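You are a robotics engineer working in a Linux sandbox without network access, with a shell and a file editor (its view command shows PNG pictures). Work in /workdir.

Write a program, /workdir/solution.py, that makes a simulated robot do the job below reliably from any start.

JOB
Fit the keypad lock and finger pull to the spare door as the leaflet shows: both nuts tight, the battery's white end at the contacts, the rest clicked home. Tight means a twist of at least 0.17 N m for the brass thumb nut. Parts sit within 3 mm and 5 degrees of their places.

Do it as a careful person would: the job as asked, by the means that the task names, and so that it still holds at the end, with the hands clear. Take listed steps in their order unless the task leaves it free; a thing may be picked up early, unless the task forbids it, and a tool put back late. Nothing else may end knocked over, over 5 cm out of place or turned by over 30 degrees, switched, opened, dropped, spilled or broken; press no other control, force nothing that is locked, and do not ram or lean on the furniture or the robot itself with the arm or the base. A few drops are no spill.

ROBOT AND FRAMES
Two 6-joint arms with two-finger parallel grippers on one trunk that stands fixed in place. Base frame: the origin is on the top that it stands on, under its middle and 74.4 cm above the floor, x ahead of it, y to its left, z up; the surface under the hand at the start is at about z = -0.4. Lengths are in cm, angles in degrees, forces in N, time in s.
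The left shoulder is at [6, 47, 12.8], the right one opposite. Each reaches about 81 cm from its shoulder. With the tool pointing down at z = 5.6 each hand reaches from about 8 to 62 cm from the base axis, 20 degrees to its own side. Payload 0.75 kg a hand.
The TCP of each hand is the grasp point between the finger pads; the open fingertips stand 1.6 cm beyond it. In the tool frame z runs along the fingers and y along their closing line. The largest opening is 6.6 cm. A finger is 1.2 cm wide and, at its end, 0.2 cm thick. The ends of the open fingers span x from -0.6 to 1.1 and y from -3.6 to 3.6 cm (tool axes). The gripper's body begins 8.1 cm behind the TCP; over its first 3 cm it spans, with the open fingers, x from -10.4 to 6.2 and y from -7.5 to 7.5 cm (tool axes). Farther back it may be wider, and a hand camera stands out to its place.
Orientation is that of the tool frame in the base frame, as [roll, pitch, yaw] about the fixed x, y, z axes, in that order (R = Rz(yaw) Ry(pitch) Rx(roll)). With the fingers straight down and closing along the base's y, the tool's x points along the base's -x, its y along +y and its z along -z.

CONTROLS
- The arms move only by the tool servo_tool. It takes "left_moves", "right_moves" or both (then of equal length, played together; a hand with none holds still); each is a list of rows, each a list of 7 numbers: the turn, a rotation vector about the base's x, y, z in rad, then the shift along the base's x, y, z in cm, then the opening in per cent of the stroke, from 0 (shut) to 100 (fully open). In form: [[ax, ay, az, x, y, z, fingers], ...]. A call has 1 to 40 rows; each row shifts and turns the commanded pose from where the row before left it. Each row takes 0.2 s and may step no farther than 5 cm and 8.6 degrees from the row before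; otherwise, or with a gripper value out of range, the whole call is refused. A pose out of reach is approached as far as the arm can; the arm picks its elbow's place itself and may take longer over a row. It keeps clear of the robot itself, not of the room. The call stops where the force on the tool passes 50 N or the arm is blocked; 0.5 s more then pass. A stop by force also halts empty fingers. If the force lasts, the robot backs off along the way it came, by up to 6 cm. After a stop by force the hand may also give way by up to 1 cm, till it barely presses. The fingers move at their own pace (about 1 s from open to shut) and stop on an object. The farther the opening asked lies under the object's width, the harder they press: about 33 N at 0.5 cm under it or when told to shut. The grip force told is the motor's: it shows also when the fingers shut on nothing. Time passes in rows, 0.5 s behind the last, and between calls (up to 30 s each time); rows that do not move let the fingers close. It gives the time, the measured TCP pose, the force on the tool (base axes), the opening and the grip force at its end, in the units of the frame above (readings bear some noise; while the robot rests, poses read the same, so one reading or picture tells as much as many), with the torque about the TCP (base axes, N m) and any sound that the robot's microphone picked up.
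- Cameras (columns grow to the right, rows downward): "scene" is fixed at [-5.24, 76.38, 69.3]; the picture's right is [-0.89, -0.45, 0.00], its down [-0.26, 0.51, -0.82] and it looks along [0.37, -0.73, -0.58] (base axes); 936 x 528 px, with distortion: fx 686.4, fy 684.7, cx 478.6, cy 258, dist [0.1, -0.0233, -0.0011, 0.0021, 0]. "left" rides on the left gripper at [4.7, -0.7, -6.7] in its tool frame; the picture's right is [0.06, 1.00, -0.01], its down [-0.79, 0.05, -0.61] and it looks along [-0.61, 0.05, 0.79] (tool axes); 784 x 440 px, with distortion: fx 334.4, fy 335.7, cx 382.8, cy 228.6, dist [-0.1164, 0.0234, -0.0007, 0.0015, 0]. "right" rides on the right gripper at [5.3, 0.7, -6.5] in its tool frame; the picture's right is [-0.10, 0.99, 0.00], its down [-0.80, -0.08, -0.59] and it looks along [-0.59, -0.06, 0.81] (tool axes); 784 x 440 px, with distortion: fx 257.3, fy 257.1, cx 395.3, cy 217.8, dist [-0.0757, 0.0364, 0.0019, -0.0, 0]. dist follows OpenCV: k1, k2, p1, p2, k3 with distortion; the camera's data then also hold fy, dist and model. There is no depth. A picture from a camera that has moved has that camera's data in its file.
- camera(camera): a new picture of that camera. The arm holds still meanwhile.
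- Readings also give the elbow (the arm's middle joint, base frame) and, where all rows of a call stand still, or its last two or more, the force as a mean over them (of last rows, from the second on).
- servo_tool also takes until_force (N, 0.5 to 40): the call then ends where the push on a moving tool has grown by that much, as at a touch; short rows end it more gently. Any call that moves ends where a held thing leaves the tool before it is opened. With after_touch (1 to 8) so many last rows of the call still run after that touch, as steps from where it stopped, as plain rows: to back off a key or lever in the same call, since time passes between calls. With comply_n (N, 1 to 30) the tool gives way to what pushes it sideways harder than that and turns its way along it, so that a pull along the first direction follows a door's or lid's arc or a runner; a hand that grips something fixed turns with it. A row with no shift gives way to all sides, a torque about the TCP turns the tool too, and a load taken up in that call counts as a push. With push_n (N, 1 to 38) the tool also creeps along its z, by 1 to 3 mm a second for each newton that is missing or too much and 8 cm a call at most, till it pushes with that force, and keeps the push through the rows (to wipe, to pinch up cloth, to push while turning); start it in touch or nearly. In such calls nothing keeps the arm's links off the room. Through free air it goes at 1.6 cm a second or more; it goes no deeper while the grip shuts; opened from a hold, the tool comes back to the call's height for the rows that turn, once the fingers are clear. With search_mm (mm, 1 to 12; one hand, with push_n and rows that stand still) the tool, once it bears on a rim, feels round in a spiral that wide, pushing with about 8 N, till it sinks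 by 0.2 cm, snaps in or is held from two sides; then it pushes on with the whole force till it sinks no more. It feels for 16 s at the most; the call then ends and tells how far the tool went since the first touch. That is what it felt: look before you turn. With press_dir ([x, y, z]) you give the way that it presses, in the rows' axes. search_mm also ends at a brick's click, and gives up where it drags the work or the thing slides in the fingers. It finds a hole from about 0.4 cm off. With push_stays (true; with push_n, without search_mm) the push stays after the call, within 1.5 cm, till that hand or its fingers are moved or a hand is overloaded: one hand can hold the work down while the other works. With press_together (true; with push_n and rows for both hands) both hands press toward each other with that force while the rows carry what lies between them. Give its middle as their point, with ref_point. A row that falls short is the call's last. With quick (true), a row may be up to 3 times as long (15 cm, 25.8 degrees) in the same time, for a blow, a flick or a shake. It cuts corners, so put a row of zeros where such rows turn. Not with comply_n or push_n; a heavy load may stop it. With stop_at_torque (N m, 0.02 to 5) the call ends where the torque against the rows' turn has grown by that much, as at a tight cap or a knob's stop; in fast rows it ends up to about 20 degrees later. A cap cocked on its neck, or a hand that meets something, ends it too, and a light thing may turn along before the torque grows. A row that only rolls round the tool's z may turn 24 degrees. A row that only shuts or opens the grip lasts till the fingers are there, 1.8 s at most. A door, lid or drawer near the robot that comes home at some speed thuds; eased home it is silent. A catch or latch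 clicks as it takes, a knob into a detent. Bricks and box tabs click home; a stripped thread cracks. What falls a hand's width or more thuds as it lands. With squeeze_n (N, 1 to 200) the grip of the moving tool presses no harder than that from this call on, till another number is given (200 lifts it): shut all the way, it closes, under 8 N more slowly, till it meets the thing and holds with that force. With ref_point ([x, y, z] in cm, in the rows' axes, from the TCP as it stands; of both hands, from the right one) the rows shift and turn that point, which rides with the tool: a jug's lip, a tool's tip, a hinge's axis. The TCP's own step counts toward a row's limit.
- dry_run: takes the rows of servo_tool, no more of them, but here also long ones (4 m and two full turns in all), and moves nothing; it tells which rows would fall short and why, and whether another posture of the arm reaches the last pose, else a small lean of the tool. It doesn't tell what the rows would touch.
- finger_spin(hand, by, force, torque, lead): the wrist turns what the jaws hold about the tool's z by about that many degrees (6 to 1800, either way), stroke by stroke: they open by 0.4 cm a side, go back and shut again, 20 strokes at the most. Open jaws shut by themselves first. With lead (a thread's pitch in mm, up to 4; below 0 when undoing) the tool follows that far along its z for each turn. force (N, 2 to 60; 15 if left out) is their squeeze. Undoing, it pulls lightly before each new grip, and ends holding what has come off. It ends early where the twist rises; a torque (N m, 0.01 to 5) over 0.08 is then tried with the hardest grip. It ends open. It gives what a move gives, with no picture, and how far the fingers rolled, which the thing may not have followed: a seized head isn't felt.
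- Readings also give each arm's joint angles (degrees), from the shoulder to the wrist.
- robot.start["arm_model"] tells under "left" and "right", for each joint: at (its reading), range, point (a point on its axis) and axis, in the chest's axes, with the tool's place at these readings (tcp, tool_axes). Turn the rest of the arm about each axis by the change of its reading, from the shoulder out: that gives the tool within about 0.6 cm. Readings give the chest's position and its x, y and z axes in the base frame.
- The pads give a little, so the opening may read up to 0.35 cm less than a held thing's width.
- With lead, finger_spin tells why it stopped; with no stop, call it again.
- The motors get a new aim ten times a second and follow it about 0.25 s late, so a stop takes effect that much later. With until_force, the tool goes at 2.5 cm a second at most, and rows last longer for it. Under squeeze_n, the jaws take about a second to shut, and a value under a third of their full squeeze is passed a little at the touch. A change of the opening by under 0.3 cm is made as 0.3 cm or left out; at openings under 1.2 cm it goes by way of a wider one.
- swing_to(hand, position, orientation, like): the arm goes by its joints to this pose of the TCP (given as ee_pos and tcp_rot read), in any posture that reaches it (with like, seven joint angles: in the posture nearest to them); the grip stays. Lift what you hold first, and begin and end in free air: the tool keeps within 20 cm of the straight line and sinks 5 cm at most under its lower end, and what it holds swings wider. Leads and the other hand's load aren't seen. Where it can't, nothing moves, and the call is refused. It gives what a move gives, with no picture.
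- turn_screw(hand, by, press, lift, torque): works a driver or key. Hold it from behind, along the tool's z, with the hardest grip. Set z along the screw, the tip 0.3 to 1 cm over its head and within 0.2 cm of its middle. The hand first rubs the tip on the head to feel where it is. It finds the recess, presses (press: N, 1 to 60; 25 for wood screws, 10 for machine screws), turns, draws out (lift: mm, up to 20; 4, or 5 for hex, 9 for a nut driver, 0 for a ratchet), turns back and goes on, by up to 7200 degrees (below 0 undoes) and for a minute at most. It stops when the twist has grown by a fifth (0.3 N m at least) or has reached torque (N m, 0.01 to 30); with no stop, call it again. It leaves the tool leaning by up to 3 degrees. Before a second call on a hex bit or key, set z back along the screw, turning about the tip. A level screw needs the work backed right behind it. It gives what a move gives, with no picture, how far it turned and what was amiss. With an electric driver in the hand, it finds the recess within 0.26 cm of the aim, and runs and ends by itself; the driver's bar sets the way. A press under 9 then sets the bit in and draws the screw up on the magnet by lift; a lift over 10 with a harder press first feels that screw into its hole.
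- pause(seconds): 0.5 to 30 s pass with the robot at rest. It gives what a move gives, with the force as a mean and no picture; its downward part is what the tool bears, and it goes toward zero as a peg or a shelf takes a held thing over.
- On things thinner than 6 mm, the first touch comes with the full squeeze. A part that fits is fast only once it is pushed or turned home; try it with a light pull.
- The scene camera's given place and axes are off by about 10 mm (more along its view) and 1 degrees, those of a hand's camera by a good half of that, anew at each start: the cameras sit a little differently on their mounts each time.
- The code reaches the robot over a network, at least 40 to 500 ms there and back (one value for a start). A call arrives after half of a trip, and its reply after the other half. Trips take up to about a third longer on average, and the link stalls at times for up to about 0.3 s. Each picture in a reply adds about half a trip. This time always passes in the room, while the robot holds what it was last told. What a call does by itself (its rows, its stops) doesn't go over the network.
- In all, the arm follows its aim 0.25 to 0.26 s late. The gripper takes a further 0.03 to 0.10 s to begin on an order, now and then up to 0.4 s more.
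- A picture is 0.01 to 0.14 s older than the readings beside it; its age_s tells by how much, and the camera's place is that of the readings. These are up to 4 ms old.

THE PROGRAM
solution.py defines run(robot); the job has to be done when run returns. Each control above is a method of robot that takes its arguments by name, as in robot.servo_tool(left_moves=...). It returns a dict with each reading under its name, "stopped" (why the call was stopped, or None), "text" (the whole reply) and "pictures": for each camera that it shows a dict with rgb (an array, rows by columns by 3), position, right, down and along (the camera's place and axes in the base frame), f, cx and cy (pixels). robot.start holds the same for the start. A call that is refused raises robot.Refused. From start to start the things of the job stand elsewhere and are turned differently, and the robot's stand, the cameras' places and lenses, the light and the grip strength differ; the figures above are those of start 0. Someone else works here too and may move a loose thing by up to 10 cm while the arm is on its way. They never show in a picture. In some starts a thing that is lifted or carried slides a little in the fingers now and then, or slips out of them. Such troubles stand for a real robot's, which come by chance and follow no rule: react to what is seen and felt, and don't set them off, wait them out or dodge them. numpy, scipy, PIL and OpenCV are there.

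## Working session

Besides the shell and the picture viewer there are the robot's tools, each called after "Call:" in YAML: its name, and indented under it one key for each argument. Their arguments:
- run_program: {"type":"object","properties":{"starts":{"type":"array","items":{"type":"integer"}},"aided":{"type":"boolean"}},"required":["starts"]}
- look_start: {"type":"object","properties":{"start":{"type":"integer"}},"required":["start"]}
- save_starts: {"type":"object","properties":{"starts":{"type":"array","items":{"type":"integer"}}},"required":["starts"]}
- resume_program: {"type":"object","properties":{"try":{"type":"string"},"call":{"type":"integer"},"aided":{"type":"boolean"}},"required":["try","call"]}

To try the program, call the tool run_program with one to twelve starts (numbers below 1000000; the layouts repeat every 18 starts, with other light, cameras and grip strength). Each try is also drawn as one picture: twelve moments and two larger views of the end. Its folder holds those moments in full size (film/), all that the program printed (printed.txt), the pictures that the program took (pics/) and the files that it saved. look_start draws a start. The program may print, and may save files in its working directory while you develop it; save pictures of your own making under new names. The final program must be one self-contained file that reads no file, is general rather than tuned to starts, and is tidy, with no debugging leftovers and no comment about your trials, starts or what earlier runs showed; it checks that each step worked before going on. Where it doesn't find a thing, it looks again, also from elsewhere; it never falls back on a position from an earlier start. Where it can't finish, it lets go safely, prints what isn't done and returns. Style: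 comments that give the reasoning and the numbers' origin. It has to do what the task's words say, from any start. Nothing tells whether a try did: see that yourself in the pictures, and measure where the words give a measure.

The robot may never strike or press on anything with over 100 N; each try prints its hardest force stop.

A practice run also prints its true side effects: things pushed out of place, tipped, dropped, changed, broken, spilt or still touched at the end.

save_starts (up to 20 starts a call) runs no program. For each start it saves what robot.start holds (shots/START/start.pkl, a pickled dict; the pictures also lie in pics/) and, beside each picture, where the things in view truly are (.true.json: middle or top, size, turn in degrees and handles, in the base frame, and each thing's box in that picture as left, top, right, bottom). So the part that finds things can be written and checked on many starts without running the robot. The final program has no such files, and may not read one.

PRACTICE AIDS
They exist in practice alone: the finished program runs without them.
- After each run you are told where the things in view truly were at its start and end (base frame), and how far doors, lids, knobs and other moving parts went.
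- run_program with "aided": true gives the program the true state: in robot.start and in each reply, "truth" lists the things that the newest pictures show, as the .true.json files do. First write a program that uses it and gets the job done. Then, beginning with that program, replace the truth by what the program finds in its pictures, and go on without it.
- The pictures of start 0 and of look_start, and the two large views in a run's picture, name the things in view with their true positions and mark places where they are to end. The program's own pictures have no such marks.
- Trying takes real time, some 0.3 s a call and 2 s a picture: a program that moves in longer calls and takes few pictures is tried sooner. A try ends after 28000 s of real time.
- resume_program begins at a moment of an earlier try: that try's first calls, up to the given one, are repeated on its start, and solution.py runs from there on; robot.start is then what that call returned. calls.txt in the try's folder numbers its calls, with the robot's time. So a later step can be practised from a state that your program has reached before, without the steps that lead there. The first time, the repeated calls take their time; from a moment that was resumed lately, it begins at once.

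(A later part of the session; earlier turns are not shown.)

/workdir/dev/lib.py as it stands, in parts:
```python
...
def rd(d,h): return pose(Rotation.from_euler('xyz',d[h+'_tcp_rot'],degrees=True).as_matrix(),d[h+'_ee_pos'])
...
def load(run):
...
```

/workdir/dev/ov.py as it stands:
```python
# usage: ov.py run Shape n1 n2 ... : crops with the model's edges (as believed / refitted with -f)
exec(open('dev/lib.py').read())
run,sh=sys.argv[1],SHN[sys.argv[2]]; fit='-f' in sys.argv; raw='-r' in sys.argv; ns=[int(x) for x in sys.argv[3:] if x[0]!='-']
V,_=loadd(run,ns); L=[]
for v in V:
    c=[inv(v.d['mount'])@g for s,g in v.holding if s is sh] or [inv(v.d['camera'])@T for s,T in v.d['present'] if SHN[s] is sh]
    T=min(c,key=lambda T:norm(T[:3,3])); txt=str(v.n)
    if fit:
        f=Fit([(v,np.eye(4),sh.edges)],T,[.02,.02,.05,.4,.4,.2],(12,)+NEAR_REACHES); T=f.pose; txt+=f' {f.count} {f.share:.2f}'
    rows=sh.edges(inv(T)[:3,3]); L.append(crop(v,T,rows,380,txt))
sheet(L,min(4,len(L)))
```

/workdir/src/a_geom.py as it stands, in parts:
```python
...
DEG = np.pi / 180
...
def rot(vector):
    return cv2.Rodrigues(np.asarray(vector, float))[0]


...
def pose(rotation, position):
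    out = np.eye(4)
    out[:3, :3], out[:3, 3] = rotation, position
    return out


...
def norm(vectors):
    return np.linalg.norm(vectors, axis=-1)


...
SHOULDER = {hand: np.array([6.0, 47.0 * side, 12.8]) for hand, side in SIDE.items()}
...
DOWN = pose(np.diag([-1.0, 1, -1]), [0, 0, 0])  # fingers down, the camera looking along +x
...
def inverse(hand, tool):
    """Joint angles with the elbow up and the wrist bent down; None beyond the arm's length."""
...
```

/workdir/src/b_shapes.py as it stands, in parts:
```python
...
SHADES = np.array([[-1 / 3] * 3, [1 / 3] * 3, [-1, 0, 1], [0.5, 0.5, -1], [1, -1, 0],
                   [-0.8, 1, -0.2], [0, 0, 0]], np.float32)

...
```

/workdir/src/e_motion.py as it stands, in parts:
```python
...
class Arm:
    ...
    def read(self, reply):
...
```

Call:
run_program:
  starts: [8,4,5,11]
  aided: true

```text
start 8: the program crashed; ended at 209 s after 103 calls; force stops 0; side effects: none; picture: runs/024_start8/film.png
truly, at the start (base frame, cm): lock plate middle [39.3, 25.0, 2.2], turned -101.0 degrees; blue finger pull middle [32.2, -25.1, 1.0], turned -91.0 degrees; brass thumb nut middle [2.2, -17.8, 0.7], turned 104.0 degrees; brass thumb nut middle [14.0, -25.9, 0.7], turned 22.0 degrees; green block battery middle [11.7, -15.0, 0.8], turned 0.0 degrees; keypad cover middle [19.9, 30.3, 1.5], turned -35.0 degrees; silver lock knob middle [51.0, 33.6, 1.2], turned 10.0 degrees; red master key middle [32.5, -40.7, 2.6], turned 91.0 degrees; key stand middle [32.5, -40.7, 0.9], turned -94.0 degrees; keypad lock leaflet middle [70.5, 13.5, 13.6], turned -97.0 degrees
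truly, at the end (base frame, cm): lock plate middle [39.3, 25.0, 2.2], turned -101.0 degrees; blue finger pull middle [21.4, -8.8, 4.8], turned -7.0 degrees; brass thumb nut middle [2.2, -17.8, 0.7], turned 104.0 degrees; brass thumb nut middle [14.0, -25.9, 0.7], turned 22.0 degrees; green block battery middle [11.7, -15.0, 0.8], turned 0.0 degrees; keypad cover middle [19.9, 30.3, 1.5], turned -35.0 degrees; silver lock knob middle [51.0, 33.6, 1.2], turned 10.0 degrees; red master key middle [32.5, -40.7, 2.6], turned 91.0 degrees; key stand middle [32.5, -40.7, 0.9], turned -94.0 degrees
Trying again: the finger pull is no longer where it was.
Traceback (most recent call last):
  File "solution.py", line 1915, in run
    try: _run(_R(robot))
         ~~~~^^^^^^^^^^^
  File "solution.py", line 1870, in run
    for _ in job.assemble():
             ~~~~~~~~~~~~^^
  File "solution.py", line 1848, in assemble
    yield fit(PULL, Seat(door, at(z=-1.55), 1.55, 1.55, 0.6, thumb=(0, 0, 0.45)))
          ~~~^^^^^^^^^^^^^^^^^^^^^^^^^^^^^^^^^^^^^^^^^^^^^^^^^^^^^^^^^^^^^^^^^^^^
  File "solution.py", line 1588, in attempt
    return step(*arguments)
  File "solution.py", line 1699, in fit
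    arm = self.fetch(shape, [each.pose for each in seats])
  File "solution.py", line 1653, in fetch
    spot = self.locate(shape)
  File "solution.py", line 1446, in locate
    return spots[-1] if spots and shape not in self.world.lost else self.search(shape)
                                                                    ~~~~~~~~~~~^^^^^^^
  File "solution.py", line 1427, in search
    for point in self.leads(shape, last):
                 ~~~~~~~~~~^^^^^^^^^^^^^
  File "solution.py", line 1414, in leads
    point = np.r_[last[:2, 3], max(self.levels(last[:3, 3], 1))]
                                   ~~~~~~~~~~~^^^^^^^^^^^^^^^^
  File "solution.py", line 1395, in levels
    heights = [self.world.bench.pose[2, 3]] * (beyond > -radius) + [door[2, 3]] * (beyond < radius)
              ~~~~~~~~~~~~~~~~~~~~~~~~~~~~~~^~~~~~~~~~~~~~~~~~~~
TypeError: can't multiply sequence by non-int of type 'numpy.bool'

start 4: the program ran to its end; ended at 561 s after 271 calls; force stops 0; side effects: none; picture: runs/024_start4/film.png
truly, at the start (base frame, cm): lock plate middle [3.3, 30.0, 1.3], turned 71.0 degrees; blue finger pull middle [33.8, -32.7, 0.1], turned -142.0 degrees; brass thumb nut middle [16.9, -26.1, -0.2], turned -14.0 degrees; brass thumb nut middle [33.4, -18.4, -0.2], turned -9.0 degrees; green block battery middle [42.5, 33.7, -0.1], turned -15.0 degrees; keypad cover middle [31.4, 49.0, 0.6], turned 30.0 degrees; silver lock knob middle [12.1, -12.8, 0.3], turned -113.0 degrees; red master key middle [20.8, -31.8, 1.7], turned 97.0 degrees; keypad lock leaflet middle [60.2, 32.0, 11.8], turned -87.0 degrees; key stand middle [20.8, -31.8, 0.0], turned -83.0 degrees
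truly, at the end (base frame, cm): lock plate middle [3.3, 30.0, 1.3], turned 71.0 degrees; blue finger pull middle [30.9, 7.1, 2.4], turned -84.0 degrees; brass thumb nut middle [16.9, -26.1, -0.2], turned -14.0 degrees; brass thumb nut middle [33.4, -18.4, -0.2], turned -9.0 degrees; green block battery middle [42.5, 33.7, -0.1], turned -15.0 degrees; keypad cover middle [31.4, 49.0, 0.6], turned 30.0 degrees; silver lock knob middle [12.1, -12.8, 0.3], turned -113.0 degrees; red master key middle [20.8, -31.8, 1.7], turned 97.0 degrees; key stand middle [20.8, -31.8, 0.0], turned -83.0 degrees; keypad lock leaflet middle [60.2, 32.0, 11.8], turned -87.0 degrees
Trying again: the part did not click home.
Trying again: the part did not click home.
Trying again: the part did not click home.
Trying again: the part did not click home.
Trying again: the part did not click home.
Trying again: the part did not click home.
Trying again: the part did not click home.
Trying again: the part did not click home.
Stopping: the part did not click home.
Not done: finger pull, lock plate, near nut, far nut, battery, keypad cover, knob, key, key stand back in its place.

start 5: the program crashed; ended at 356 s after 166 calls; force stops 0; side effects: none; picture: runs/024_start5/film.png
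truly, at the start (base frame, cm): lock plate middle [30.2, 33.4, 1.4], turned -141.0 degrees; blue finger pull middle [48.2, -17.2, 0.2], turned -115.0 degrees; brass thumb nut middle [17.9, -18.0, -0.1], turned 38.0 degrees; brass thumb nut middle [16.9, -8.5, -0.1], turned -40.0 degrees; green block battery middle [46.6, 35.1, 0.1], turned 117.0 degrees; keypad cover middle [30.0, 50.5, 0.8], turned 80.0 degrees; silver lock knob middle [37.5, -32.7, 0.5], turned -139.0 degrees; red master key middle [31.4, -27.0, 1.9], turned 102.0 degrees; key stand middle [31.4, -27.0, 0.1], turned -78.0 degrees; keypad lock leaflet middle [64.3, 29.7, 13.3], turned -85.0 degrees
truly, at the end (base frame, cm): lock plate middle [30.2, 33.4, 1.4], turned -141.0 degrees; blue finger pull middle [37.0, 10.9, 2.5], turned 95.0 degrees; brass thumb nut middle [17.9, -18.0, -0.1], turned 38.0 degrees; brass thumb nut middle [16.9, -8.5, -0.1], turned -40.0 degrees; green block battery middle [46.6, 35.1, 0.1], turned 117.0 degrees; keypad cover middle [30.0, 50.5, 0.8], turned 80.0 degrees; silver lock knob middle [37.5, -32.7, 0.5], turned -139.0 degrees; red master key middle [31.4, -27.0, 1.9], turned 102.0 degrees; keypad lock leaflet middle [64.3, 29.7, 13.3], turned -85.0 degrees; key stand middle [31.4, -27.0, 0.1], turned -78.0 degrees
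Trying again: the lock plate is no longer where it was.
Traceback (most recent call last):
  File "solution.py", line 1915, in run
    try: _run(_R(robot))
         ~~~~^^^^^^^^^^^
  File "solution.py", line 1870, in run
    for _ in job.assemble():
             ~~~~~~~~~~~~^^
  File "solution.py", line 1849, in assemble
    plate = fit(PLATE, Seat(door, at(0, Door.LOCK_Y), Door.STUD_TOP, Door.STUD_TOP))
  File "solution.py", line 1588, in attempt
    return step(*arguments)
  File "solution.py", line 1699, in fit
    arm = self.fetch(shape, [each.pose for each in seats])
  File "solution.py", line 1653, in fetch
    spot = self.locate(shape)
  File "solution.py", line 1446, in locate
    return spots[-1] if spots and shape not in self.world.lost else self.search(shape)
                                                                    ~~~~~~~~~~~^^^^^^^
  File "solution.py", line 1427, in search
    for point in self.leads(shape, last):
                 ~~~~~~~~~~^^^^^^^^^^^^^
  File "solution.py", line 1414, in leads
    point = np.r_[last[:2, 3], max(self.levels(last[:3, 3], 1))]
                                   ~~~~~~~~~~~^^^^^^^^^^^^^^^^
  File "solution.py", line 1395, in levels
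    heights = [self.world.bench.pose[2, 3]] * (beyond > -radius) + [door[2, 3]] * (beyond < radius)
              ~~~~~~~~~~~~~~~~~~~~~~~~~~~~~~^~~~~~~~~~~~~~~~~~~~
TypeError: can't multiply sequence by non-int of type 'numpy.bool'

start 11: the program ran to its end; ended at 3069 s after 1719 calls; force stops 0; side effects: none; picture: runs/024_start11/film.png
truly, at the start (base frame, cm): lock plate middle [27.4, 23.8, 1.9], turned -117.0 degrees; blue finger pull middle [30.9, -26.3, 0.7], turned -53.0 degrees; brass thumb nut middle [21.8, -34.9, 0.4], turned -30.0 degrees; brass thumb nut middle [16.8, -36.7, 0.4], turned 158.0 degrees; green block battery middle [47.9, 22.1, 0.6], turned 99.0 degrees; keypad cover middle [42.6, 31.4, 1.3], turned -105.0 degrees; silver lock knob middle [10.3, -17.2, 1.0], turned -107.0 degrees; red master key middle [35.3, -39.4, 2.4], turned 109.0 degrees; key stand middle [35.3, -39.4, 0.6], turned -65.0 degrees; keypad lock leaflet middle [68.0, 24.0, 12.4], turned -91.0 degrees
truly, at the end (base frame, cm): lock plate middle [36.9, 8.1, 5.7], turned -90.0 degrees; blue finger pull middle [37.0, 0.7, 3.0], turned -90.0 degrees; keypad cover middle [36.9, 8.1, 5.4], turned -90.0 degrees; silver lock knob middle [33.5, 8.1, 8.2], turned -90.0 degrees; red master key middle [33.4, 8.1, 10.3], turned -89.0 degrees; key stand middle [35.4, -39.4, 0.6], turned -65.0 degrees
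Trying again: the thumb nut did not come tight.
Trying again: the thumb nut did not come tight.
Trying again: the thumb nut did not come tight.
Trying again: the fingers did not get round the knob.
Trying again: the fingers did not get round the knob.
Trying again: the knob does not go into its seat.
The lock and the pull are fitted.
```

```bash
cd /workdir && cat > dev/lg.sh <<'E'
# lg.sh run from to [maxchars] : compact log between two patterns
sed -n "/$2/,/$3/p" /workdir/runs/$1/log.txt | grep -v "weak\|settle\|dry_run\|at grasp${X:+\\|$X}" | sed 's/ [0-9]*s\]/]/; s/  */ /g; s/\[ /[/g; s/ \]/]/g; s/0\././g; s/servo_tool//; s/; the commanded pose is now the measured one//' | cut -c1-${W:-150} | head -c ${4:-3000}
E
chmod +x dev/lg.sh; dev/lg.sh 024_start8 '== fing' Trace; echo ---; dev/lg.sh 024_start4 '== fing' '!!' ; echo ---; dev/lg.sh 024_start5 '== lock' Trace; echo ---; X='grip\|again\|hover\|shut' dev/lg.sh 024_start11 '== thumb' '== batt' 3500
```

```text
[63] == finger pull
[64] fetch finger pull right False [31.75 -24.96 -.56] [.15 -1.24 2.58] r[. . .]
[68] again finger pull [(160, 1.0), (160, 1.0), (18, .15), (23, .16), (20, .21)]
[73] hover 119 1.00 [-.12 -.06 .03] r[.1 . .2]
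[75] shut .60 [.02 -.15 .2] r[.4 .3 -.3] [-1.56 .15 2.09]
[81] grip 80 1.00 change [.04 . -.01] r[-.2 -. -.]
[83] put [.08 .29 -.07] r[-.3 . -.1] [-.1 1. 5.6]
[87] fetch finger pull left True [21.54 -.79 3.66] [-.15 . 2.68] r[. . 18.]
[94] again finger pull [(164, .97), (164, .97), (27, .16), (23, .14), (14, .09)]
[99] hover 30 .19 [.16 -.29 -.04] r[. . .3]
[99] !! the finger pull is no longer where it was
[103] == finger pull
[103] Traceback (most recent call last):
---
[64] == finger pull
[65] fetch finger pull right True [34.25 -32.71 -1.28] [-.06 . 2.83] r[. -12. .]
[69] again finger pull [(160, .92), (160, .92), (21, .12), (19, .09), (24, .12)]
[73] hover 160 1.00 [-.05 -.09 .02] r[-.4 -.3 .1]
[76] hover 166 .99 [-.03 .01 .] r[-.2 -.2 .1]
[78] shut 3.08 [-.11 -.01 .13] r[-.2 . -.3] [.62 1.15 2.95]
[83] grip 142 .95 change [.02 -.01 .25] r[.9 -.3 .]
[89] grip 144 .99 change [.09 -.01 .42] r[-.3 -. .2]
[95] grip 142 .98 change [-. -. .] r[-.1 . .]
[101] grip 144 .99 change [.05 -. .23] r[-.1 .1 -.]
[101] above [. .] [-.01 -.11 1.61] r[-.4 .1 .1] [-1.15 -1.96 1.16]
[105] grip 140 .97 change [-.02 -. .02] r[.1 1.6 .4]
[105] down [.02 -.07 .1] r[-.2 1.5 -.1] tool [-.04 -.07 -.09] [4.1 13.28 2.65] truth-est [-.42 .03 -.11] yaw .2 tilt 1
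[106] >  {} heard: snap
[117] seated finger pull 1.00 [.04 .01 -.08 -.] truth-est [-.32 -.06 .18] yaw .2 tilt 0
[130] pushed [3.9 -6.05 48.36] 
[133] !! the part did not click home
---
[159] == lock plate
[160] fetch lock plate left True [47.7 35.9 -.72] [-3.06 . 3.98] r[. 12. .]
[164] again lock plate [(61, .27), (63, .28), (54, .24), (38, .17), (48, .23)]
[164] again lock plate [(61, .27), (63, .28)]
[164] !! the lock plate is no longer where it was
[166] == lock plate
[166] Traceback (most recent call last):
---
[179] == thumb nut
[180] fetch thumb nut right True [16.9 -36.7 -.32] [.25 .25 2.03] r[-4.7 11.4 44.8]
[195] slid [1.93 -.52 .] [2.16 -.85 -.] [-4.4 -.1 1.6]
[210] above [. .] [.05 -.05 1.54] r[1.9 -2.8 -.1] [-.75 -.62 1.55]
[214] down [.16 .07 .61] r[.2 -1.5 -.1] tool [-.12 -.11 -.61] [1.7 7.07 8.59] truth-est [.18 -.21 .02] yaw -.0 tilt 0
[229] seated thumb nut .97 [.01 -.04 -.14 .] truth-est [-.02 -.27 .16] yaw -.0 tilt 0
[242] stroke 0 [-.07 -.05 -.11] [.2 -4.5 .5] 2.39 .06
[277] stroke 8 [.08 -.1 .14] [.6 -3.7 .7] 2.43 .08
[312] stroke 16 [.03 -.02 -.16] [-2.3 1.5 .1] 2.55 .13
[336] >  {'stop_at_torque': .13} stopped in row 4 (left hand): the torque grew by the amount asked
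[339] stroke 22 [.06 -.04 .06] [1.9 -5.1 3.5] 1.98 -.08
[343] twist -.06 85.97
[347] twist .09 85.12
[351] twist .06 84.15
[355] twist .06 82.61
[356] >  {} stopped in row 1 (left hand): the held thing left the tool
[359] twist -.02 82.61
[363] twist .08 81.72
[367] twist .04 8.52
[371] twist .08 78.95
[375] twist .06 77.92
[379] twist .08 76.72
[383] twist .05 75.74
[387] twist .08 74.39
[391] twist .06 73.46
[395] twist -.00 71.79
[399] twist .06 7.76
[403] twist .09 69.57
[407] twist .07 68.33
[411] twist .08 67.11
[415] twist .07 65.92
[419] twist .04 64.91
[424] !! the thumb nut did not come tight
[441] stroke 0 [-.19 -.08 -.07] [3.7 -9.4 -.3] 2.39 .13
[445] >  {'stop_at_torque': .13} stopped in row 10 (left hand): the torque grew by the amount asked
[448] stroke 1 [-.29 .33 .15] [-1.6 3.2 -.8] 2.39 -.07
[452] twist -.05 4.34
[456] twist .07 39.24
[460] twist .10 37.91
[464] twist .06 36.87
[468] twist .09 35.82
[472] twist .05 34.66
[476] twist .06 33.37
[480] twist .08 31.83
[484] twist .08 3.64
[488] twist .08 29.69
[492] twist .07 28.73
[496] twist .07 27.13
[500] twist .05 26.10
[504] twist .10 24.95
[508] twist .09 23.72
[512] twist .11 22.89
[516] twist .07 21.35
[520] twist .13 2.75
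[524] twist .11 19.22
[528] twist .12 18.60
[560] stroke 8 [.18 -.06 -.04] [-2.1 -.1 -.4] 2.39 .10
[564] >  {'stop_at_torque': .13} stopped in row 11 (left hand): the torque grew by the amount asked
[567] stroke 9 [-.1 .14 -.11] [.9 -2. .8] 2.39 -.00
[571] twist -.02 21.47
[575] twist .30 21.19
[579] twist .37 2.55
[583] twist .51 2.46
[587] == thumb nut
[588] fetch thumb nut right False [22.04 -34.81 -.29] [.13 .07 2.03] r[. . 3.]
[612] put [.14 .09 -.07] r[.2 -.3 .] [.1 -.3 5.8]
[616] fetch thumb nut left True [23.1 .84 3.57] [-. -.15 2.03] r[-. -. -9.]
[647] above [. .] [.01 .05 1.65] r[. .6 -.2] [-1.73 1.25 1.45]
[650] down [.15 -.07 1.14] r[-.4 .4 -.4] tool [-.05 .16 -1.14] [2.83 -3.78 7.64] truth-est [.05 -.18 .09] yaw .0 tilt 1
[661] above [. .] [.06 .03 1.5] r[.4 -.2 -.1] [-2.49 1.86 .82]
[664] down [.15 -.06 1.15] r[.1 -.4 -.1] tool [-.04 .18 -1.15] [3.26 -4.19 7.99] truth-est [.05 -.17 .1] yaw -.0 tilt 2
[671] above [.13 .] [.1 -.07 1.63] r[-.2 -.3 -.1] [.37 -.87 2.28]
[674] down [.25 -.21 1.18] r[-.7 -.9 -.2] tool [-.2 .28 -1.17] [4.42 -5.11 1.53] truth-est [.05 -.12 .06] yaw .0 tilt 1
[682] above [-.13 .] [-.12 -.02 1.66] r[. -. -.] [-1.14 .64 1.65]
[686] down [-.06 -.04 .55] r[-.3 .2 -.1] tool [-.04 -.05 -.55] [.46 -.96 9.47] truth-est [.05 -.17 .08] yaw .0 tilt 0
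[698] seated thumb nut .99 [-.1 -.04 -.09 -.] truth-est [.09 -.19 .11] yaw -.0 tilt 0
[709] stroke 0 [-.04 -.04 -.19] [-2.5 -.5 -.1] 2.39 .10
[744] stroke 8 [-.44 .33 .43] [4.7 -5.9 .7] 2.36 .10
[750] >  {} left hand out of reach, approached as far as the arm can: row 6 (row 6: the arm is stretched
```

```bash
cd /workdir && X='again\|shut' dev/lg.sh 024_start11 '== batt' 'cpu' 9000 | cut -c1-130
```

```text
[1222] == battery
[1223] fetch battery left True [47.9 22.1 -.33] [-.35 . 2.28] r[. . 18.]
[1232] hover 73 .87 [.02 -.02 .02] r[-.2 -.3 -.1]
[1242] grip 61 .95 change [-.03 .04 .38] r[.2 .1 .2]
[1247] grip 64 1.00 change [.02 -. -.02] r[-.1 .6 -.1]
[1247] above [. .] [. -.07 1.34] r[-.4 -.7 .3] [.46 -1.34 1.95]
[1251] grip 64 1.00 change [.05 -.02 -.08] r[-.4 1. -.1]
[1251] down [.06 -.12 .4] r[-.8 -1.7 .3] tool [.06 .13 -.4] [-2.24 1.2 12.61] truth-est [-.17 -.15 -.08] yaw -.1 tilt 1
[1259] grip 64 1.00 change [-.03 .02 .05] r[.4 -.5 .2]
[1263] grip 64 1.00 change [-.01 -. .01] r[-. -.2 -.]
[1263] above [. .] [-.01 -.07 1.22] r[-.2 .4 .3] [.29 -1.17 1.87]
[1267] grip 63 .98 change [.05 -.02 -.07] r[-.4 .9 -.1]
[1267] down [.06 -.09 .17] r[-.7 -.6 .3] tool [.06 .09 -.17] [1.19 -2.79 11.21] truth-est [-.16 -.15 -.09] yaw -.1 tilt 1
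[1269] >  {} heard: snap
[1269] pushed [3.24 -5.25 21.15] snap
[1282] seated battery .90 [-.06 -.09 -.02 -.] truth-est [-.01 -.16 -.] yaw -.5 tilt 0
[1282] == keypad cover
[1283] fetch keypad cover left True [42.5 31.5 -.29] [.15 . 2.78] r[. . .]
[1292] hover 195 .97 [-.14 -. .13] r[.1 -.2 -.1]
[1295] hover 199 .99 [-.02 -.03 -.01] r[-. -.1 .]
[1304] grip 174 .92 change [-. .01 .55] r[. .4 .1]
[1308] grip 177 .94 change [-.01 -. .] r[-.1 -.1 .]
[1308] above [. .] [.01 -.03 1.93] r[.1 -.2 -.3] [-.9 .28 .92]
[1311] grip 176 .93 change [. -. -.] r[-.1 .5 -.]
[1311] down [-.15 -.04 .21] r[.1 .5 -.5] tool [.15 -.04 -.21] [-1.89 1.24 .35] truth-est [.08 -.09 -.12] yaw -.3 tilt 1
[1314] >  {} heard: snap
[1314] pushed [-.26 -1.14 22.94] snap
[1326] seated keypad cover 1.00 [-.11 -.11 -.06 -.01] truth-est [.05 -.11 .02] yaw -.3 tilt 0
[1326] == knob
[1327] fetch knob left True [1.34 -17.06 -.28] [-.18 .18 2.71] r[-9.4 -22.7 -44.3]
[1328] tight travel .71 9.75
[1336] hover 57 .92 [.07 -.04 -.06] r[-. .3 -.1]
[1338] !! the fingers did not get round the knob
[1342] == knob
[1343] fetch knob left True [1.33 -17.34 -.24] [-.18 .18 2.71] r[-9.4 -22.7 -44.3]
[1351] hover 59 .95 [.09 -.09 -.01] r[-.2 .1 -.2]
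[1356] hover 59 .95 [.02 -.01 -.02] r[-. .2 -.1]
[1358] !! the fingers did not get round the knob
[1362] == knob
[1363] fetch knob left True [1.35 -17.33 -.2] [-.18 .18 2.71] r[-9.4 -22.7 -44.3]
[1371] hover 58 .94 [.04 -.05 -.03] r[-. .1 -.5]
[1374] hover 55 .89 [.06 -.05 -.01] r[-.2 .1 .2]
[1382] grip 53 .93 change [.23 .02 -.41] r[.6 2.3 1.1]
[1386] grip 55 .96 change [.02 -.01 -.02] r[.3 -. .1]
[1386] above [. .] [-.08 .04 1.44] r[-.3 . -.2] [.35 -1. 2.38]
[1390] grip 54 .95 change [.01 .01 -.02] r[-.1 -.1 .2]
[1390] down [-.16 -.01 .84] r[-1. -.6 -.5] tool [-.28 -.12 -.8] [-8.56 9.58 22.09] truth-est [.24 -.18 -.25] yaw .7 tilt 3
[1398] grip 55 .96 change [-.01 -.01 .02] r[-. .3 .3]
[1398] above [. .] [.07 .06 1.42] r[.5 .3 -.4] [-.71 .03 1.67]
[1401] grip 55 .96 change [. -. -.02] r[.2 -.1 .2]
[1401] down [-.02 -.14 .97] r[.1 .3 -1.] tool [-.49 -.11 -.84] [-2.27 .99 7.33] truth-est [.19 -.25 -.18] yaw 1.2 tilt 2
[1409] grip 53 .95 change [-. -.01 .] r[.2 -. .1]
[1409] above [.13 .] [.11 -.06 1.54] r[-. . -.5] [-.45 -.55 1.98]
[1412] grip 53 .93 change [. .01 .] r[-.2 .1 -.1]
[1412] down [.37 -.25 1.06] r[-.5 -.6 -.7] tool [-.87 .08 -.74] [.36 -1.33 9.07] truth-est [.21 -.25 -.18] yaw .9 tilt 3
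[1420] grip 50 .91 change [.17 . .32] r[-.3 -. .1]
[1420] above [-.13 .] [-.15 -. 1.13] r[.4 -.3 -.1] [-.19 .17 1.61]
[1423] grip 51 .93 change [. . -.] r[.4 . .1]
[1423] down [-.1 -.04 .87] r[.1 -.3 -.6] tool [-.35 -.09 -.8] [-1.71 .44 1.21] truth-est [.17 -.26 -.2] yaw 1.8 tilt 3
[1431] grip 52 .95 change [-.01 -. .01] r[. -.1 -.2]
[1431] above [. .13] [.06 .1 1.6] r[-.2 -.2 .1] [-.18 -1.18 2.61]
[1434] grip 53 .96 change [-. .01 .01] r[-.7 -. -.3]
[1434] down [.27 -. 1.05] r[-.4 -1.2 .4] tool [-.65 .19 -.85] [.14 -.22 6.63] truth-est [.11 -.21 -.29] yaw .8 tilt 3
[1440] grip 53 .96 change [. -. -.01] r[.1 .1 .4]
[1440] above [. -.13] [.07 -.11 1.46] r[-.2 -.1 -.6] [-.16 -1.11 2.3]
[1443] grip 52 .95 change [-.01 . .] r[.2 -.2 -.2]
[1443] down [.22 -.26 1.04] r[-.9 -.4 -.8] tool [-.77 -.04 -.77] [-1.89 2.11 6.01] truth-est [.15 -.25 -.17] yaw 2.0 tilt 3
[1449] grip 53 .96 change [.01 . -.01] r[-.2 .3 .4]
[1449] above [.26 .] [.25 .07 1.48] r[.5 -.1 -.2] [-.13 -.95 2.37]
[1452] grip 54 .98 change [-.01 -.01 .02] r[-.6 -.1 -.6]
[1452] down [.38 -.08 1.05] r[.1 -.9 .4] tool [-.77 .21 -.79] [-.49 .13 6.35] truth-est [.19 -.24 -.19] yaw .8 tilt 3
[1459] grip 54 .96 change [-. -. .] r[.1 .2 .3]
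[1459] above [-.26 .] [-.28 -.08 1.41] r[.5 . -.3] [-.97 -.17 1.38]
[1463] grip 54 .98 change [. . -.] r[.1 -.2 -.2]
[1463] down [-.15 .03 .77] r[-.6 -.7 -.3] tool [-.23 -.09 -.75] [-5.42 7.24 18.01] truth-est [.13 -.25 -.21] yaw 1.5 tilt 3
[1465] !! the knob does not go into its seat
[1472] grip 53 .98 change [-. .01 -.01] r[-.8 -.6 -1.2]
[1475] put [.26 .11 -.1] r[-.3 -.4 .3] [-.4 .8 4.5]
[1479] == knob
[1480] fetch knob left True [23.25 .59 3.76] [.11 -.11 2.48] r[. . -45.]
[1490] hover 55 .89 [.12 -.12 -.36] r[. .2 -.7]
[1498] grip 40 .91 change [-.07 -.03 .2] r[1.3 1.8 1.3]
[1504] grip 43 .98 change [-.04 .03 .03] r[-1.4 -.8 -1.]
[1509] grip 42 .98 change [.02 .01 -.02] r[-.2 .2 .]
[1509] above [. .] [.04 .05 1.53] r[.3 .2 -.2] [-.03 -.89 2.47]
[1513] grip 45 .98 change [-.05 -.02 .06] r[.5 -.4 -.]
[1513] down [.01 -.13 -.07] r[-.8 .2 -.2] tool [-.1 -.08 .07] [.71 -3.33 9.06] truth-est [-.06 -.03 .08] yaw .4 tilt 1
[1515] >  {} heard: snap
[1515] pushed [2.49 -5.02 2.43] snap
[1527] seated knob .87 [-.1 -.19 -.22 -.] truth-est [.05 .04 .11] yaw -.7 tilt 0
[1527] == key
[1528] fetch key right False [35.4 -39.37 .49] [.15 . 3.68] r[. . .]
[1539] hover 67 1.00 [-.06 -.02 .01] r[-.1 .1 .]
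[1542] hover 67 1.00 [-. .02 .] r[-.1 -. .]
[1550] grip 52 .96 change [. -.01 .01] r[. -.1 .2]
[1553] put [-.11 -.16 -.27] r[.1 . .1] [-.2 .8 1.1]
[1557] fetch key left True [23.15 .49 4.46] [-.15 . 3.68] r[. . 18.]
[1569] hover 62 .94 [-.06 .01 -.12] r[.1 . -1.]
[1578] grip 20 .95 change [-.05 .01 .13] r[-.1 .3 .]
[1583] grip 21 .95 change [-.13 -. .14] r[-.1 8.9 -.1]
[1589] grip 18 .90 change [. -. -.02] r[-.1 -.2 .1]
[1589] above [. .] [.02 -.01 1.69] r[-.3 .2 -.] [-.24 -1.19 2.12]
[1592] grip 20 .95 change [.01 . -.01] r[. -.3 .1]
[1592] down [-.07 -.03 1.04] r[-.1 .7 -.4] tool [-.23 .02 -1.02] [-.97 -1.24 13.17] truth-est [.05 -.08 -.13] yaw -.3 tilt 10
[1598] grip 20 .95 change [-. . .01] r[.2 -.3 .2]
[1598] above [. .] [.01 -.05 1.65] r[-.1 .1 -.2] [-.64 .31 1.49]
[1601] grip 19 .90 change [.01 -. -.02] r[-. -.4 -.]
[1601] down [-.01 -.02 1.03] r[. .5 -.3] tool [-.16 .02 -1.01] [-.51 -2.26 11.79] truth-est [.01 -.07 -.14] yaw -.4 tilt 9
[1609] grip 21 1.00 change [-. . .01] r[.1 -. -.3]
[1613] grip 20 .95 change [-.01 -. .01] r[-.1 . .3]
[1613] above [.13 .] [.09 -.02 1.62] r[-. -.1 -.2] [-.12 -.85 2.29]
[1616] grip 19 .90 change [.01 .01 -.] r[.3 -.4 .1]
[1616] down [-. -.09 1.] r[.4 .4 -.4] tool [-.14 .08 -.99] [-.49 -2.25 11.47] truth-est [.02 -.14 -.11] yaw .6 tilt 8
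[1623] grip 19 .90 change [-.01 -. .] r[. -.2 .1]
[1623] above [-.13 .] [-.17 -. 1.66] r[.1 .1 .] [.39 -1.72 2.45]
[1626] grip 20 .95 change [.02 . -.03] r[.1 -.5 -.]
[1626] down [-.2 .1 1.12] r[.4 .8 -.1] tool [-.34 -.1 -1.09] [-.43 -2.07 11.59] truth-est [.07 -.09 -.07] yaw .5 tilt 8
[1634] grip 18 .90 change [.01 -. .] r[-.1 -.3 -.1]
[1634] above [. .13] [.07 .16 1.69] r[-.2 .3 .2] [.3 -1.18 2.32]
[1637] grip 18 .95 change [-. . .] r[-. -.1 .]
[1637] down [.05 .2 1.17] r[.1 .6 .] tool [-.09 -.2 -1.17] [-.51 -.89 13.75] truth-est [.01 -.09 -.12] yaw .4 tilt 7
[1643] grip 18 .90 change [-.01 .01 .01] r[-. -. -.3]
[1643] above [. -.13] [-.04 -.15 1.54] r[-.1 .1 .1] [-1.16 .83 1.43]
[1646] grip 20 .95 change [-. . .] r[. -.1 .3]
[1646] down [-.12 -.15 1.12] r[. .3 -.2] tool [-.24 .15 -1.1] [-.27 -2.18 11.64] truth-est [.04 -.14 -.06] yaw -.4 tilt 7
[1652] grip 19 .95 change [-.01 -. .02] r[.1 -. .]
[1652] above [.26 .] [.25 -.01 1.67] r[.4 .1 .2] [.25 -1.24 2.22]
[1656] grip 18 .90 change [-. . .01] r[.1 -.1 .3]
[1656] down [.26 .01 .27] r[.8 .2 -.3] tool [.23 -.01 -.3] [-.87 -.98 13.85] truth-est [.02 -.08 -.02] yaw .7 tilt 7
[1662] pushed [-1.07 1.14 38.14] 
[1674] seated key 1.00 [-.14 -.03 -.02 -.01] truth-est [-.07 -. .15] yaw .3 tilt 6
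[1679] >  {} heard: snap
[1679] pushed [2.5 -3.3 9.2] snap
[1689] seated key .98 [-.06 -.01 -.02 .] truth-est [-.05 -.02 .06] yaw .2 tilt 0
[1689] == return stand
[1690] fetch key stand right True [23.15 .42 3.78] [.15 . 1.98] r[. . .]
[1700] hover 72 1.00 [.06 .03 -.26] r[. .1 -.]
[1710] grip 55 1.00 change [-.06 -.01 .41] r[. 2.3 .1]
[1712] put [.02 . -.05] r[.1 -.1 -.2] [-1.1 1.6 11.3]
[1719] cpu 151.87
```

```bash
cd /workdir && grep 'at grasp' runs/024_start11/log.txt | sed -n '7,11p' | cut -c1-140; grep -c . runs/024_start11/log.txt; sed -n '/^\[744/,/== batt/p' runs/024_start11/log.txt | grep -v twist | cut -c1-170 | head -c 1800; head -9 runs/024_start5/log.txt | sed 's/np.float32//g; s/array//g' | cut -c1-140; cat > dev/t21.py <<'E'
exec(open('dev/lib.py').read())
for run in sys.argv[1:]:
  log=pickle.load(open(f'runs/{run}/dev.pkl','rb'))['log']; st=pickle.load(open(f'shots/{run.split("start")[1]}/start.pkl','rb'))
  for h in ('left',):
    C=pose(DOWN[:3,:3],st[h+'_ee_pos']); known=False; out=[]
    print(st[h+'_ee_pos'],st[h+'_tcp_rot'],st[h+'_joint angles'])
    for n,name,a,r in log:
        if name!='servo_tool' or h+'_moves' not in a: continue
        M=np.array(a[h+'_moves'])
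        for m in M: C=pose(rot(m[:3])@C[:3,:3],C[:3,3]+m[3:6])
        if r['stopped'] or 'out of reach' in r['text']:
            C=rd(r,h); known=True; out.append(f'{n} reset {str(r["stopped"])[-40:]}'); continue
        q=np.delete(r[h+'_joint angles'],2); qc=inverse(h,C)
        if qc is not None and (len(M)==11 and abs(M[-1,:6]).max()<1e-9): out.append(f'{n} {int(known)} r={norm(C[:2,3]-SHOULDER[h][:2]):.0f} q5={q[5]:.0f} {q-qc/DEG} {rd(r,h)[:3,3]-C[:3,3]}')
    print('\n'.join(o for i,o in enumerate(out) if i%5==0 or 'reset' in o))
E
python dev/t21.py 024_start11 | head -c 4500
```

```text
[1296 2311s]    at grasp [-0.17 -0.01 -0.  ] r[ 0.1 -0.1  0.2] [ 0.2 -1.1  2. ] truth-est [ 0.14 -0.22 -0.01] yaw -0.1 tilt 0
[1337 2379s]    at grasp [0.54 0.23 0.44] r[-0.1  0.5  0.2] [-0.6 12.2  0.2] truth-est [-0.03  0.14 -0.06] yaw -1.3 tilt 0
[1357 2413s]    at grasp [0.46 0.24 0.37] r[-0.4  0.7  0.4] [-0.6 12.6  0.7] truth-est [-0.05  0.13 -0.1 ] yaw -1.0 tilt 0
[1375 2441s]    at grasp [0.39 0.12 0.23] r[-0.5  0.5  0.2] [-0.5 12.6  0.7] truth-est [-0.04  0.15 -0.1 ] yaw -0.9 tilt 0
[1491 2650s]    at grasp [-0.04  0.01 -0.03] r[ 0.1 -0.  -0.3] [ 0.1 -0.5  2.9] truth-est [ 0.1  -0.06 -0.23] yaw -0.4 tilt 0
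550
[744 1441s]    stroke 8 [-0.44  0.33  0.43] [ 4.7 -5.9  0.7] 2.36 0.10
[750 1455s]       > servo_tool {} left hand out of reach, approached as far as the arm can: row 6 (row 6: the arm is stretched; short by 0.2 cm and 7.0 degrees)
[752 1459s]       > servo_tool {'stop_at_torque': 0.13} stopped in row 5 (left hand): the torque grew by the amount asked; the commanded pose is now the measured one
[755 1463s]    stroke 10 [ 0.06 -0.27 -0.05] [ 0.7 -1.3  2.2] 2.32 -0.10
[838 1567s]       > servo_tool {} left hand out of reach, approached as far as the arm can: row 9 (row 9: the arm is stretched; short by 0.3 cm and 7.0 degrees)
[840 1570s]   !! the thumb nut did not come tight
[848 1587s]    settle 2 0.81
[855 1601s]    stroke 0 [-0.08  0.04 -0.29] [-2.8  1.   0.3] 2.36 0.08
[890 1689s]    stroke 8 [ 0.03 -0.07 -0.05] [ 4.2 -4.8  1.3] 2.43 0.05
[908 1740s]       > servo_tool {} left hand out of reach, approached as far as the arm can: row 7 (row 7: the arm is stretched; short by 0.2 cm and 3.0 degrees) | stopped
[910 1744s]   !! the thumb nut did not come tight
[920 1766s]    settle 4 0.92
[927 1780s]    stroke 0 [-0.17  0.01 -0.36] [-2.2  2.  -0.1] 2.39 0.03
[943 1818s]       > servo_tool {'stop_at_torque': 0.13} stopped in row 3 (left hand): the torque grew by the amount asked; the commanded pose is now the measured one
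[946 1822s]    stroke 4 [-0.1  -0.03 -0.02] [1.5 0.9 0.5] 2.47 -0.16
[1031 1928s]       > servo_tool {'stop_at_torque': 0.13} stopped in row 2 (left hand): the torque grew by the amount asked; the commanded pose is now the measured one
[1034 1932s]    stroke 5 [-0.35 -0.01  0.05] [ 0.7 -1.  -1. ] 2.47 -0.18
[1119 2037s]       > servo_tool {'stop_at_torque': 0.13} stopped in row 2 (left hand): the torque grew by the amount asked; the commanded pose is now t[63 129s] door [36.74 10.86  3.8   0.08] -0.70 11
[63 129s] keypad cover [((0.43), ([29.5 , 33.21])), ((0.42), ([29.75, 50.57]))] truth-est [ 0.5  17.29 -0.1 ] yaw -138.6 tilt 0
[63 129s] finger pull [((1.27), ([ 47.75, -17.25])), ((0.64), ([ 49.11, -17.11]))] truth-est [ 0.45  0.05 -0.1 ] yaw -1.5 tilt 0
[63 129s] lock plate [((0.25), ([47.7, 35.9])), ((0.24), ([44.9, 34.1]))] truth-est [-17.5  -2.5  -0.1] yaw 93.4 tilt 0
[63 129s] key stand [((1.02), ([ 31.1, -27.1])), ((0.53), ([ 30.1, -26.1]))] truth-est [ 0.3  0.1 -0.1] yaw 2.0 tilt 0
[63 129s] battery [((0.1), ([ 36.7, -33.5])), ((0.1), ([30.2 , 52.17]))] truth-est [ 9.9 68.6 -0.1] yaw 157.3 tilt 0
[63 129s] thumb nut [((1.0), ([ 17.65, -18.15])), ((0.78), ([16.64, -8.41]))] truth-est [ 0.25  0.15 -0.1 ] yaw 0.0 tilt 0
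[63 129s] thumb nut [((1.1), ([16.65, -8.6 ])), ((0.5), ([15.89, -7.2 ]))] truth-est [ 0.25  0.1  -0.1 ] yaw -0.0 tilt 0
[63 129s] knob [((0.4), ([26.4 , 50.67])), ((0.37), ([27.7 , 51.57]))] truth-est [ 11.1  -83.37  -0.1 ] yaw -49.0 tilt 0
[34.08, 8.97, 22.87] [178.9, -0.8, 179.6] [53.6, 25.4, 0.0, 54.1, 0.0, 101.9, 53.2]
116 0 r=56 q5=58 [ 0.17 -0.02 -0.5   0.3   1.22 -0.5 ] [-0.32  0.06  0.27]
155 0 r=48 q5=-32 [ 0.22 -0.18 -0.75  0.36  1.88  0.01] [-0.43  0.08  0.55]
235 0 r=46 q5=60 [ 0.17 -0.51 -0.65  0.14  1.59 -0.05] [-0.27  0.03  0.73]
336 reset e commanded pose is now the measured one
356 reset e commanded pose is now the measured one
445 reset e commanded pose is now the measured one
564 reset e commanded pose is now the measured one
630 1 r=49 q5=12 [-0.03 -0.24 -0.4   0.45 -0.12 -0.35] [-0.   -0.31  0.43]
653 1 r=54 q5=-41 [-0.26  0.84 -2.02  1.33  1.56 -0.58] [-0.01 -0.31  0.23]
667 1 r=54 q5=-41 [-0.43  0.8  -1.99  1.52  1.35 -0.75] [ 0.09 -0.29  0.3 ]
679 1 r=54 q5=-41 [-0.38  0.67 -1.69  1.13  1.07 -0.81] [ 0.13 -0.22  0.22]
750 reset None
752 reset e commanded pose is now the measured one
838 reset None
908 reset e commanded pose is now the measured one
917 1 r=54 q5=49 [ 0.49 -0.79 -0.1  -0.09 -0.05  1.17] [-0.24 -0.34  0.75]
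943 reset e commanded pose is now the measured one
1031 reset e commanded pose is now the measured one
1119 reset e commanded pose is now the measured one
1207 reset e commanded pose is now the measured one
1243 1 r=51 q5=-127 [ 0.73  1.36 -4.02 -0.86  4.48  1.97] [-0.18 -0.39  0.79]
1256 1 r=50 q5=-128 [ 0.63  1.4  -3.67 -1.08  4.29  1.87] [-0.08 -0.21  0.62]
1290 1 r=40 q5=10 [-0.34 -1.07 -0.61  1.82  1.53 -0.38] [-0.1  -0.24  1.01]
1334 1 r=64 q5=36 [-0.22 -1.06  0.49  2.01  0.1  -0.32] [-0.29  0.12  0.71]
1369 1 r=64 q5=36 [-0.27 -0.74  0.39  2.06  0.32 -0.63] [-0.27  0.19  0.34]
1394 1 r=47 q5=22 [-0.48 -0.6  -1.2   3.11  1.54 -2.27] [-0.13 -0.22  0.96]
1406 1 r=48 q5=23 [-0.54 -0.92 -1.12  3.13  1.37 -1.78] [-0.1  -0.19  1.09]
1418 1 r=47 q5=24 [-0.47 -0.72 -1.15  3.07  1.38 -2.18] [-0.15 -0.25  0.94]
1437 1 r=48 q5=23 [-0.35 -0.75 -1.16  3.06  1.56 -1.78] [-0.26 -0.21  1.01]
1456 1 r=47 q5=22 [-0.71 -0.99 -0.86  3.4   1.46 -2.32] [-0.09 -0.05  1.05]
1488 1 r=50 q5=-2 [-0.53 -0.25 -1.57  1.76  2.11 -0.12] [-0.14 -0.08  1.  ]
1505 1 r=48 q5=13 [-0.44 -0.58 -1.33  1.74  1.81  0.13] [-0.12 -0.14  1.16]
1579 1 r=48 q5=57 [-0.11 -0.83 -1.13  0.72  1.13  0.61] [-0.08 -0.12  1.26]
1587 1 r=48 q5=62 [-0.03 -1.19 -0.72  0.61  0.75  0.53] [-0.14 -0.17  1.32]
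1606 1 r=48 q5=62 [-0.21 -1.32 -0.18  0.7   0.23  0.72] [-0.03 -0.03  1.13]
1620 1 r=48 q5=62 [-0.02 -0.97 -0.87  0.66  0.88  0.87] [-0.1  -0.16  1.19]
1632 1 r=48 q5=62 [-0.06 -1.13 -1.02  0.69  0.85  0.76] [-0.07 -0.2   1.39]
1677 1 r=48 q5=57 [-0.31 -0.59 -1.56  0.76  1.19  0.82] [ 0.14 -0.1   1.27]
```

```bash
cd /workdir && python dev/ov.py 024_start11 Knob 1374 1398 1486 1490 1509 1513 1523 1527 -f; python - <<'E'
import pickle
D=pickle.load(open('/workdir/runs/024_start11/dev.pkl','rb')); print([v['n'] for v in D['views'] if 1470<v['n']<1530])
E
```

```text
[1472, 1485, 1490, 1498, 1504, 1509, 1513, 1523, 1527]
```

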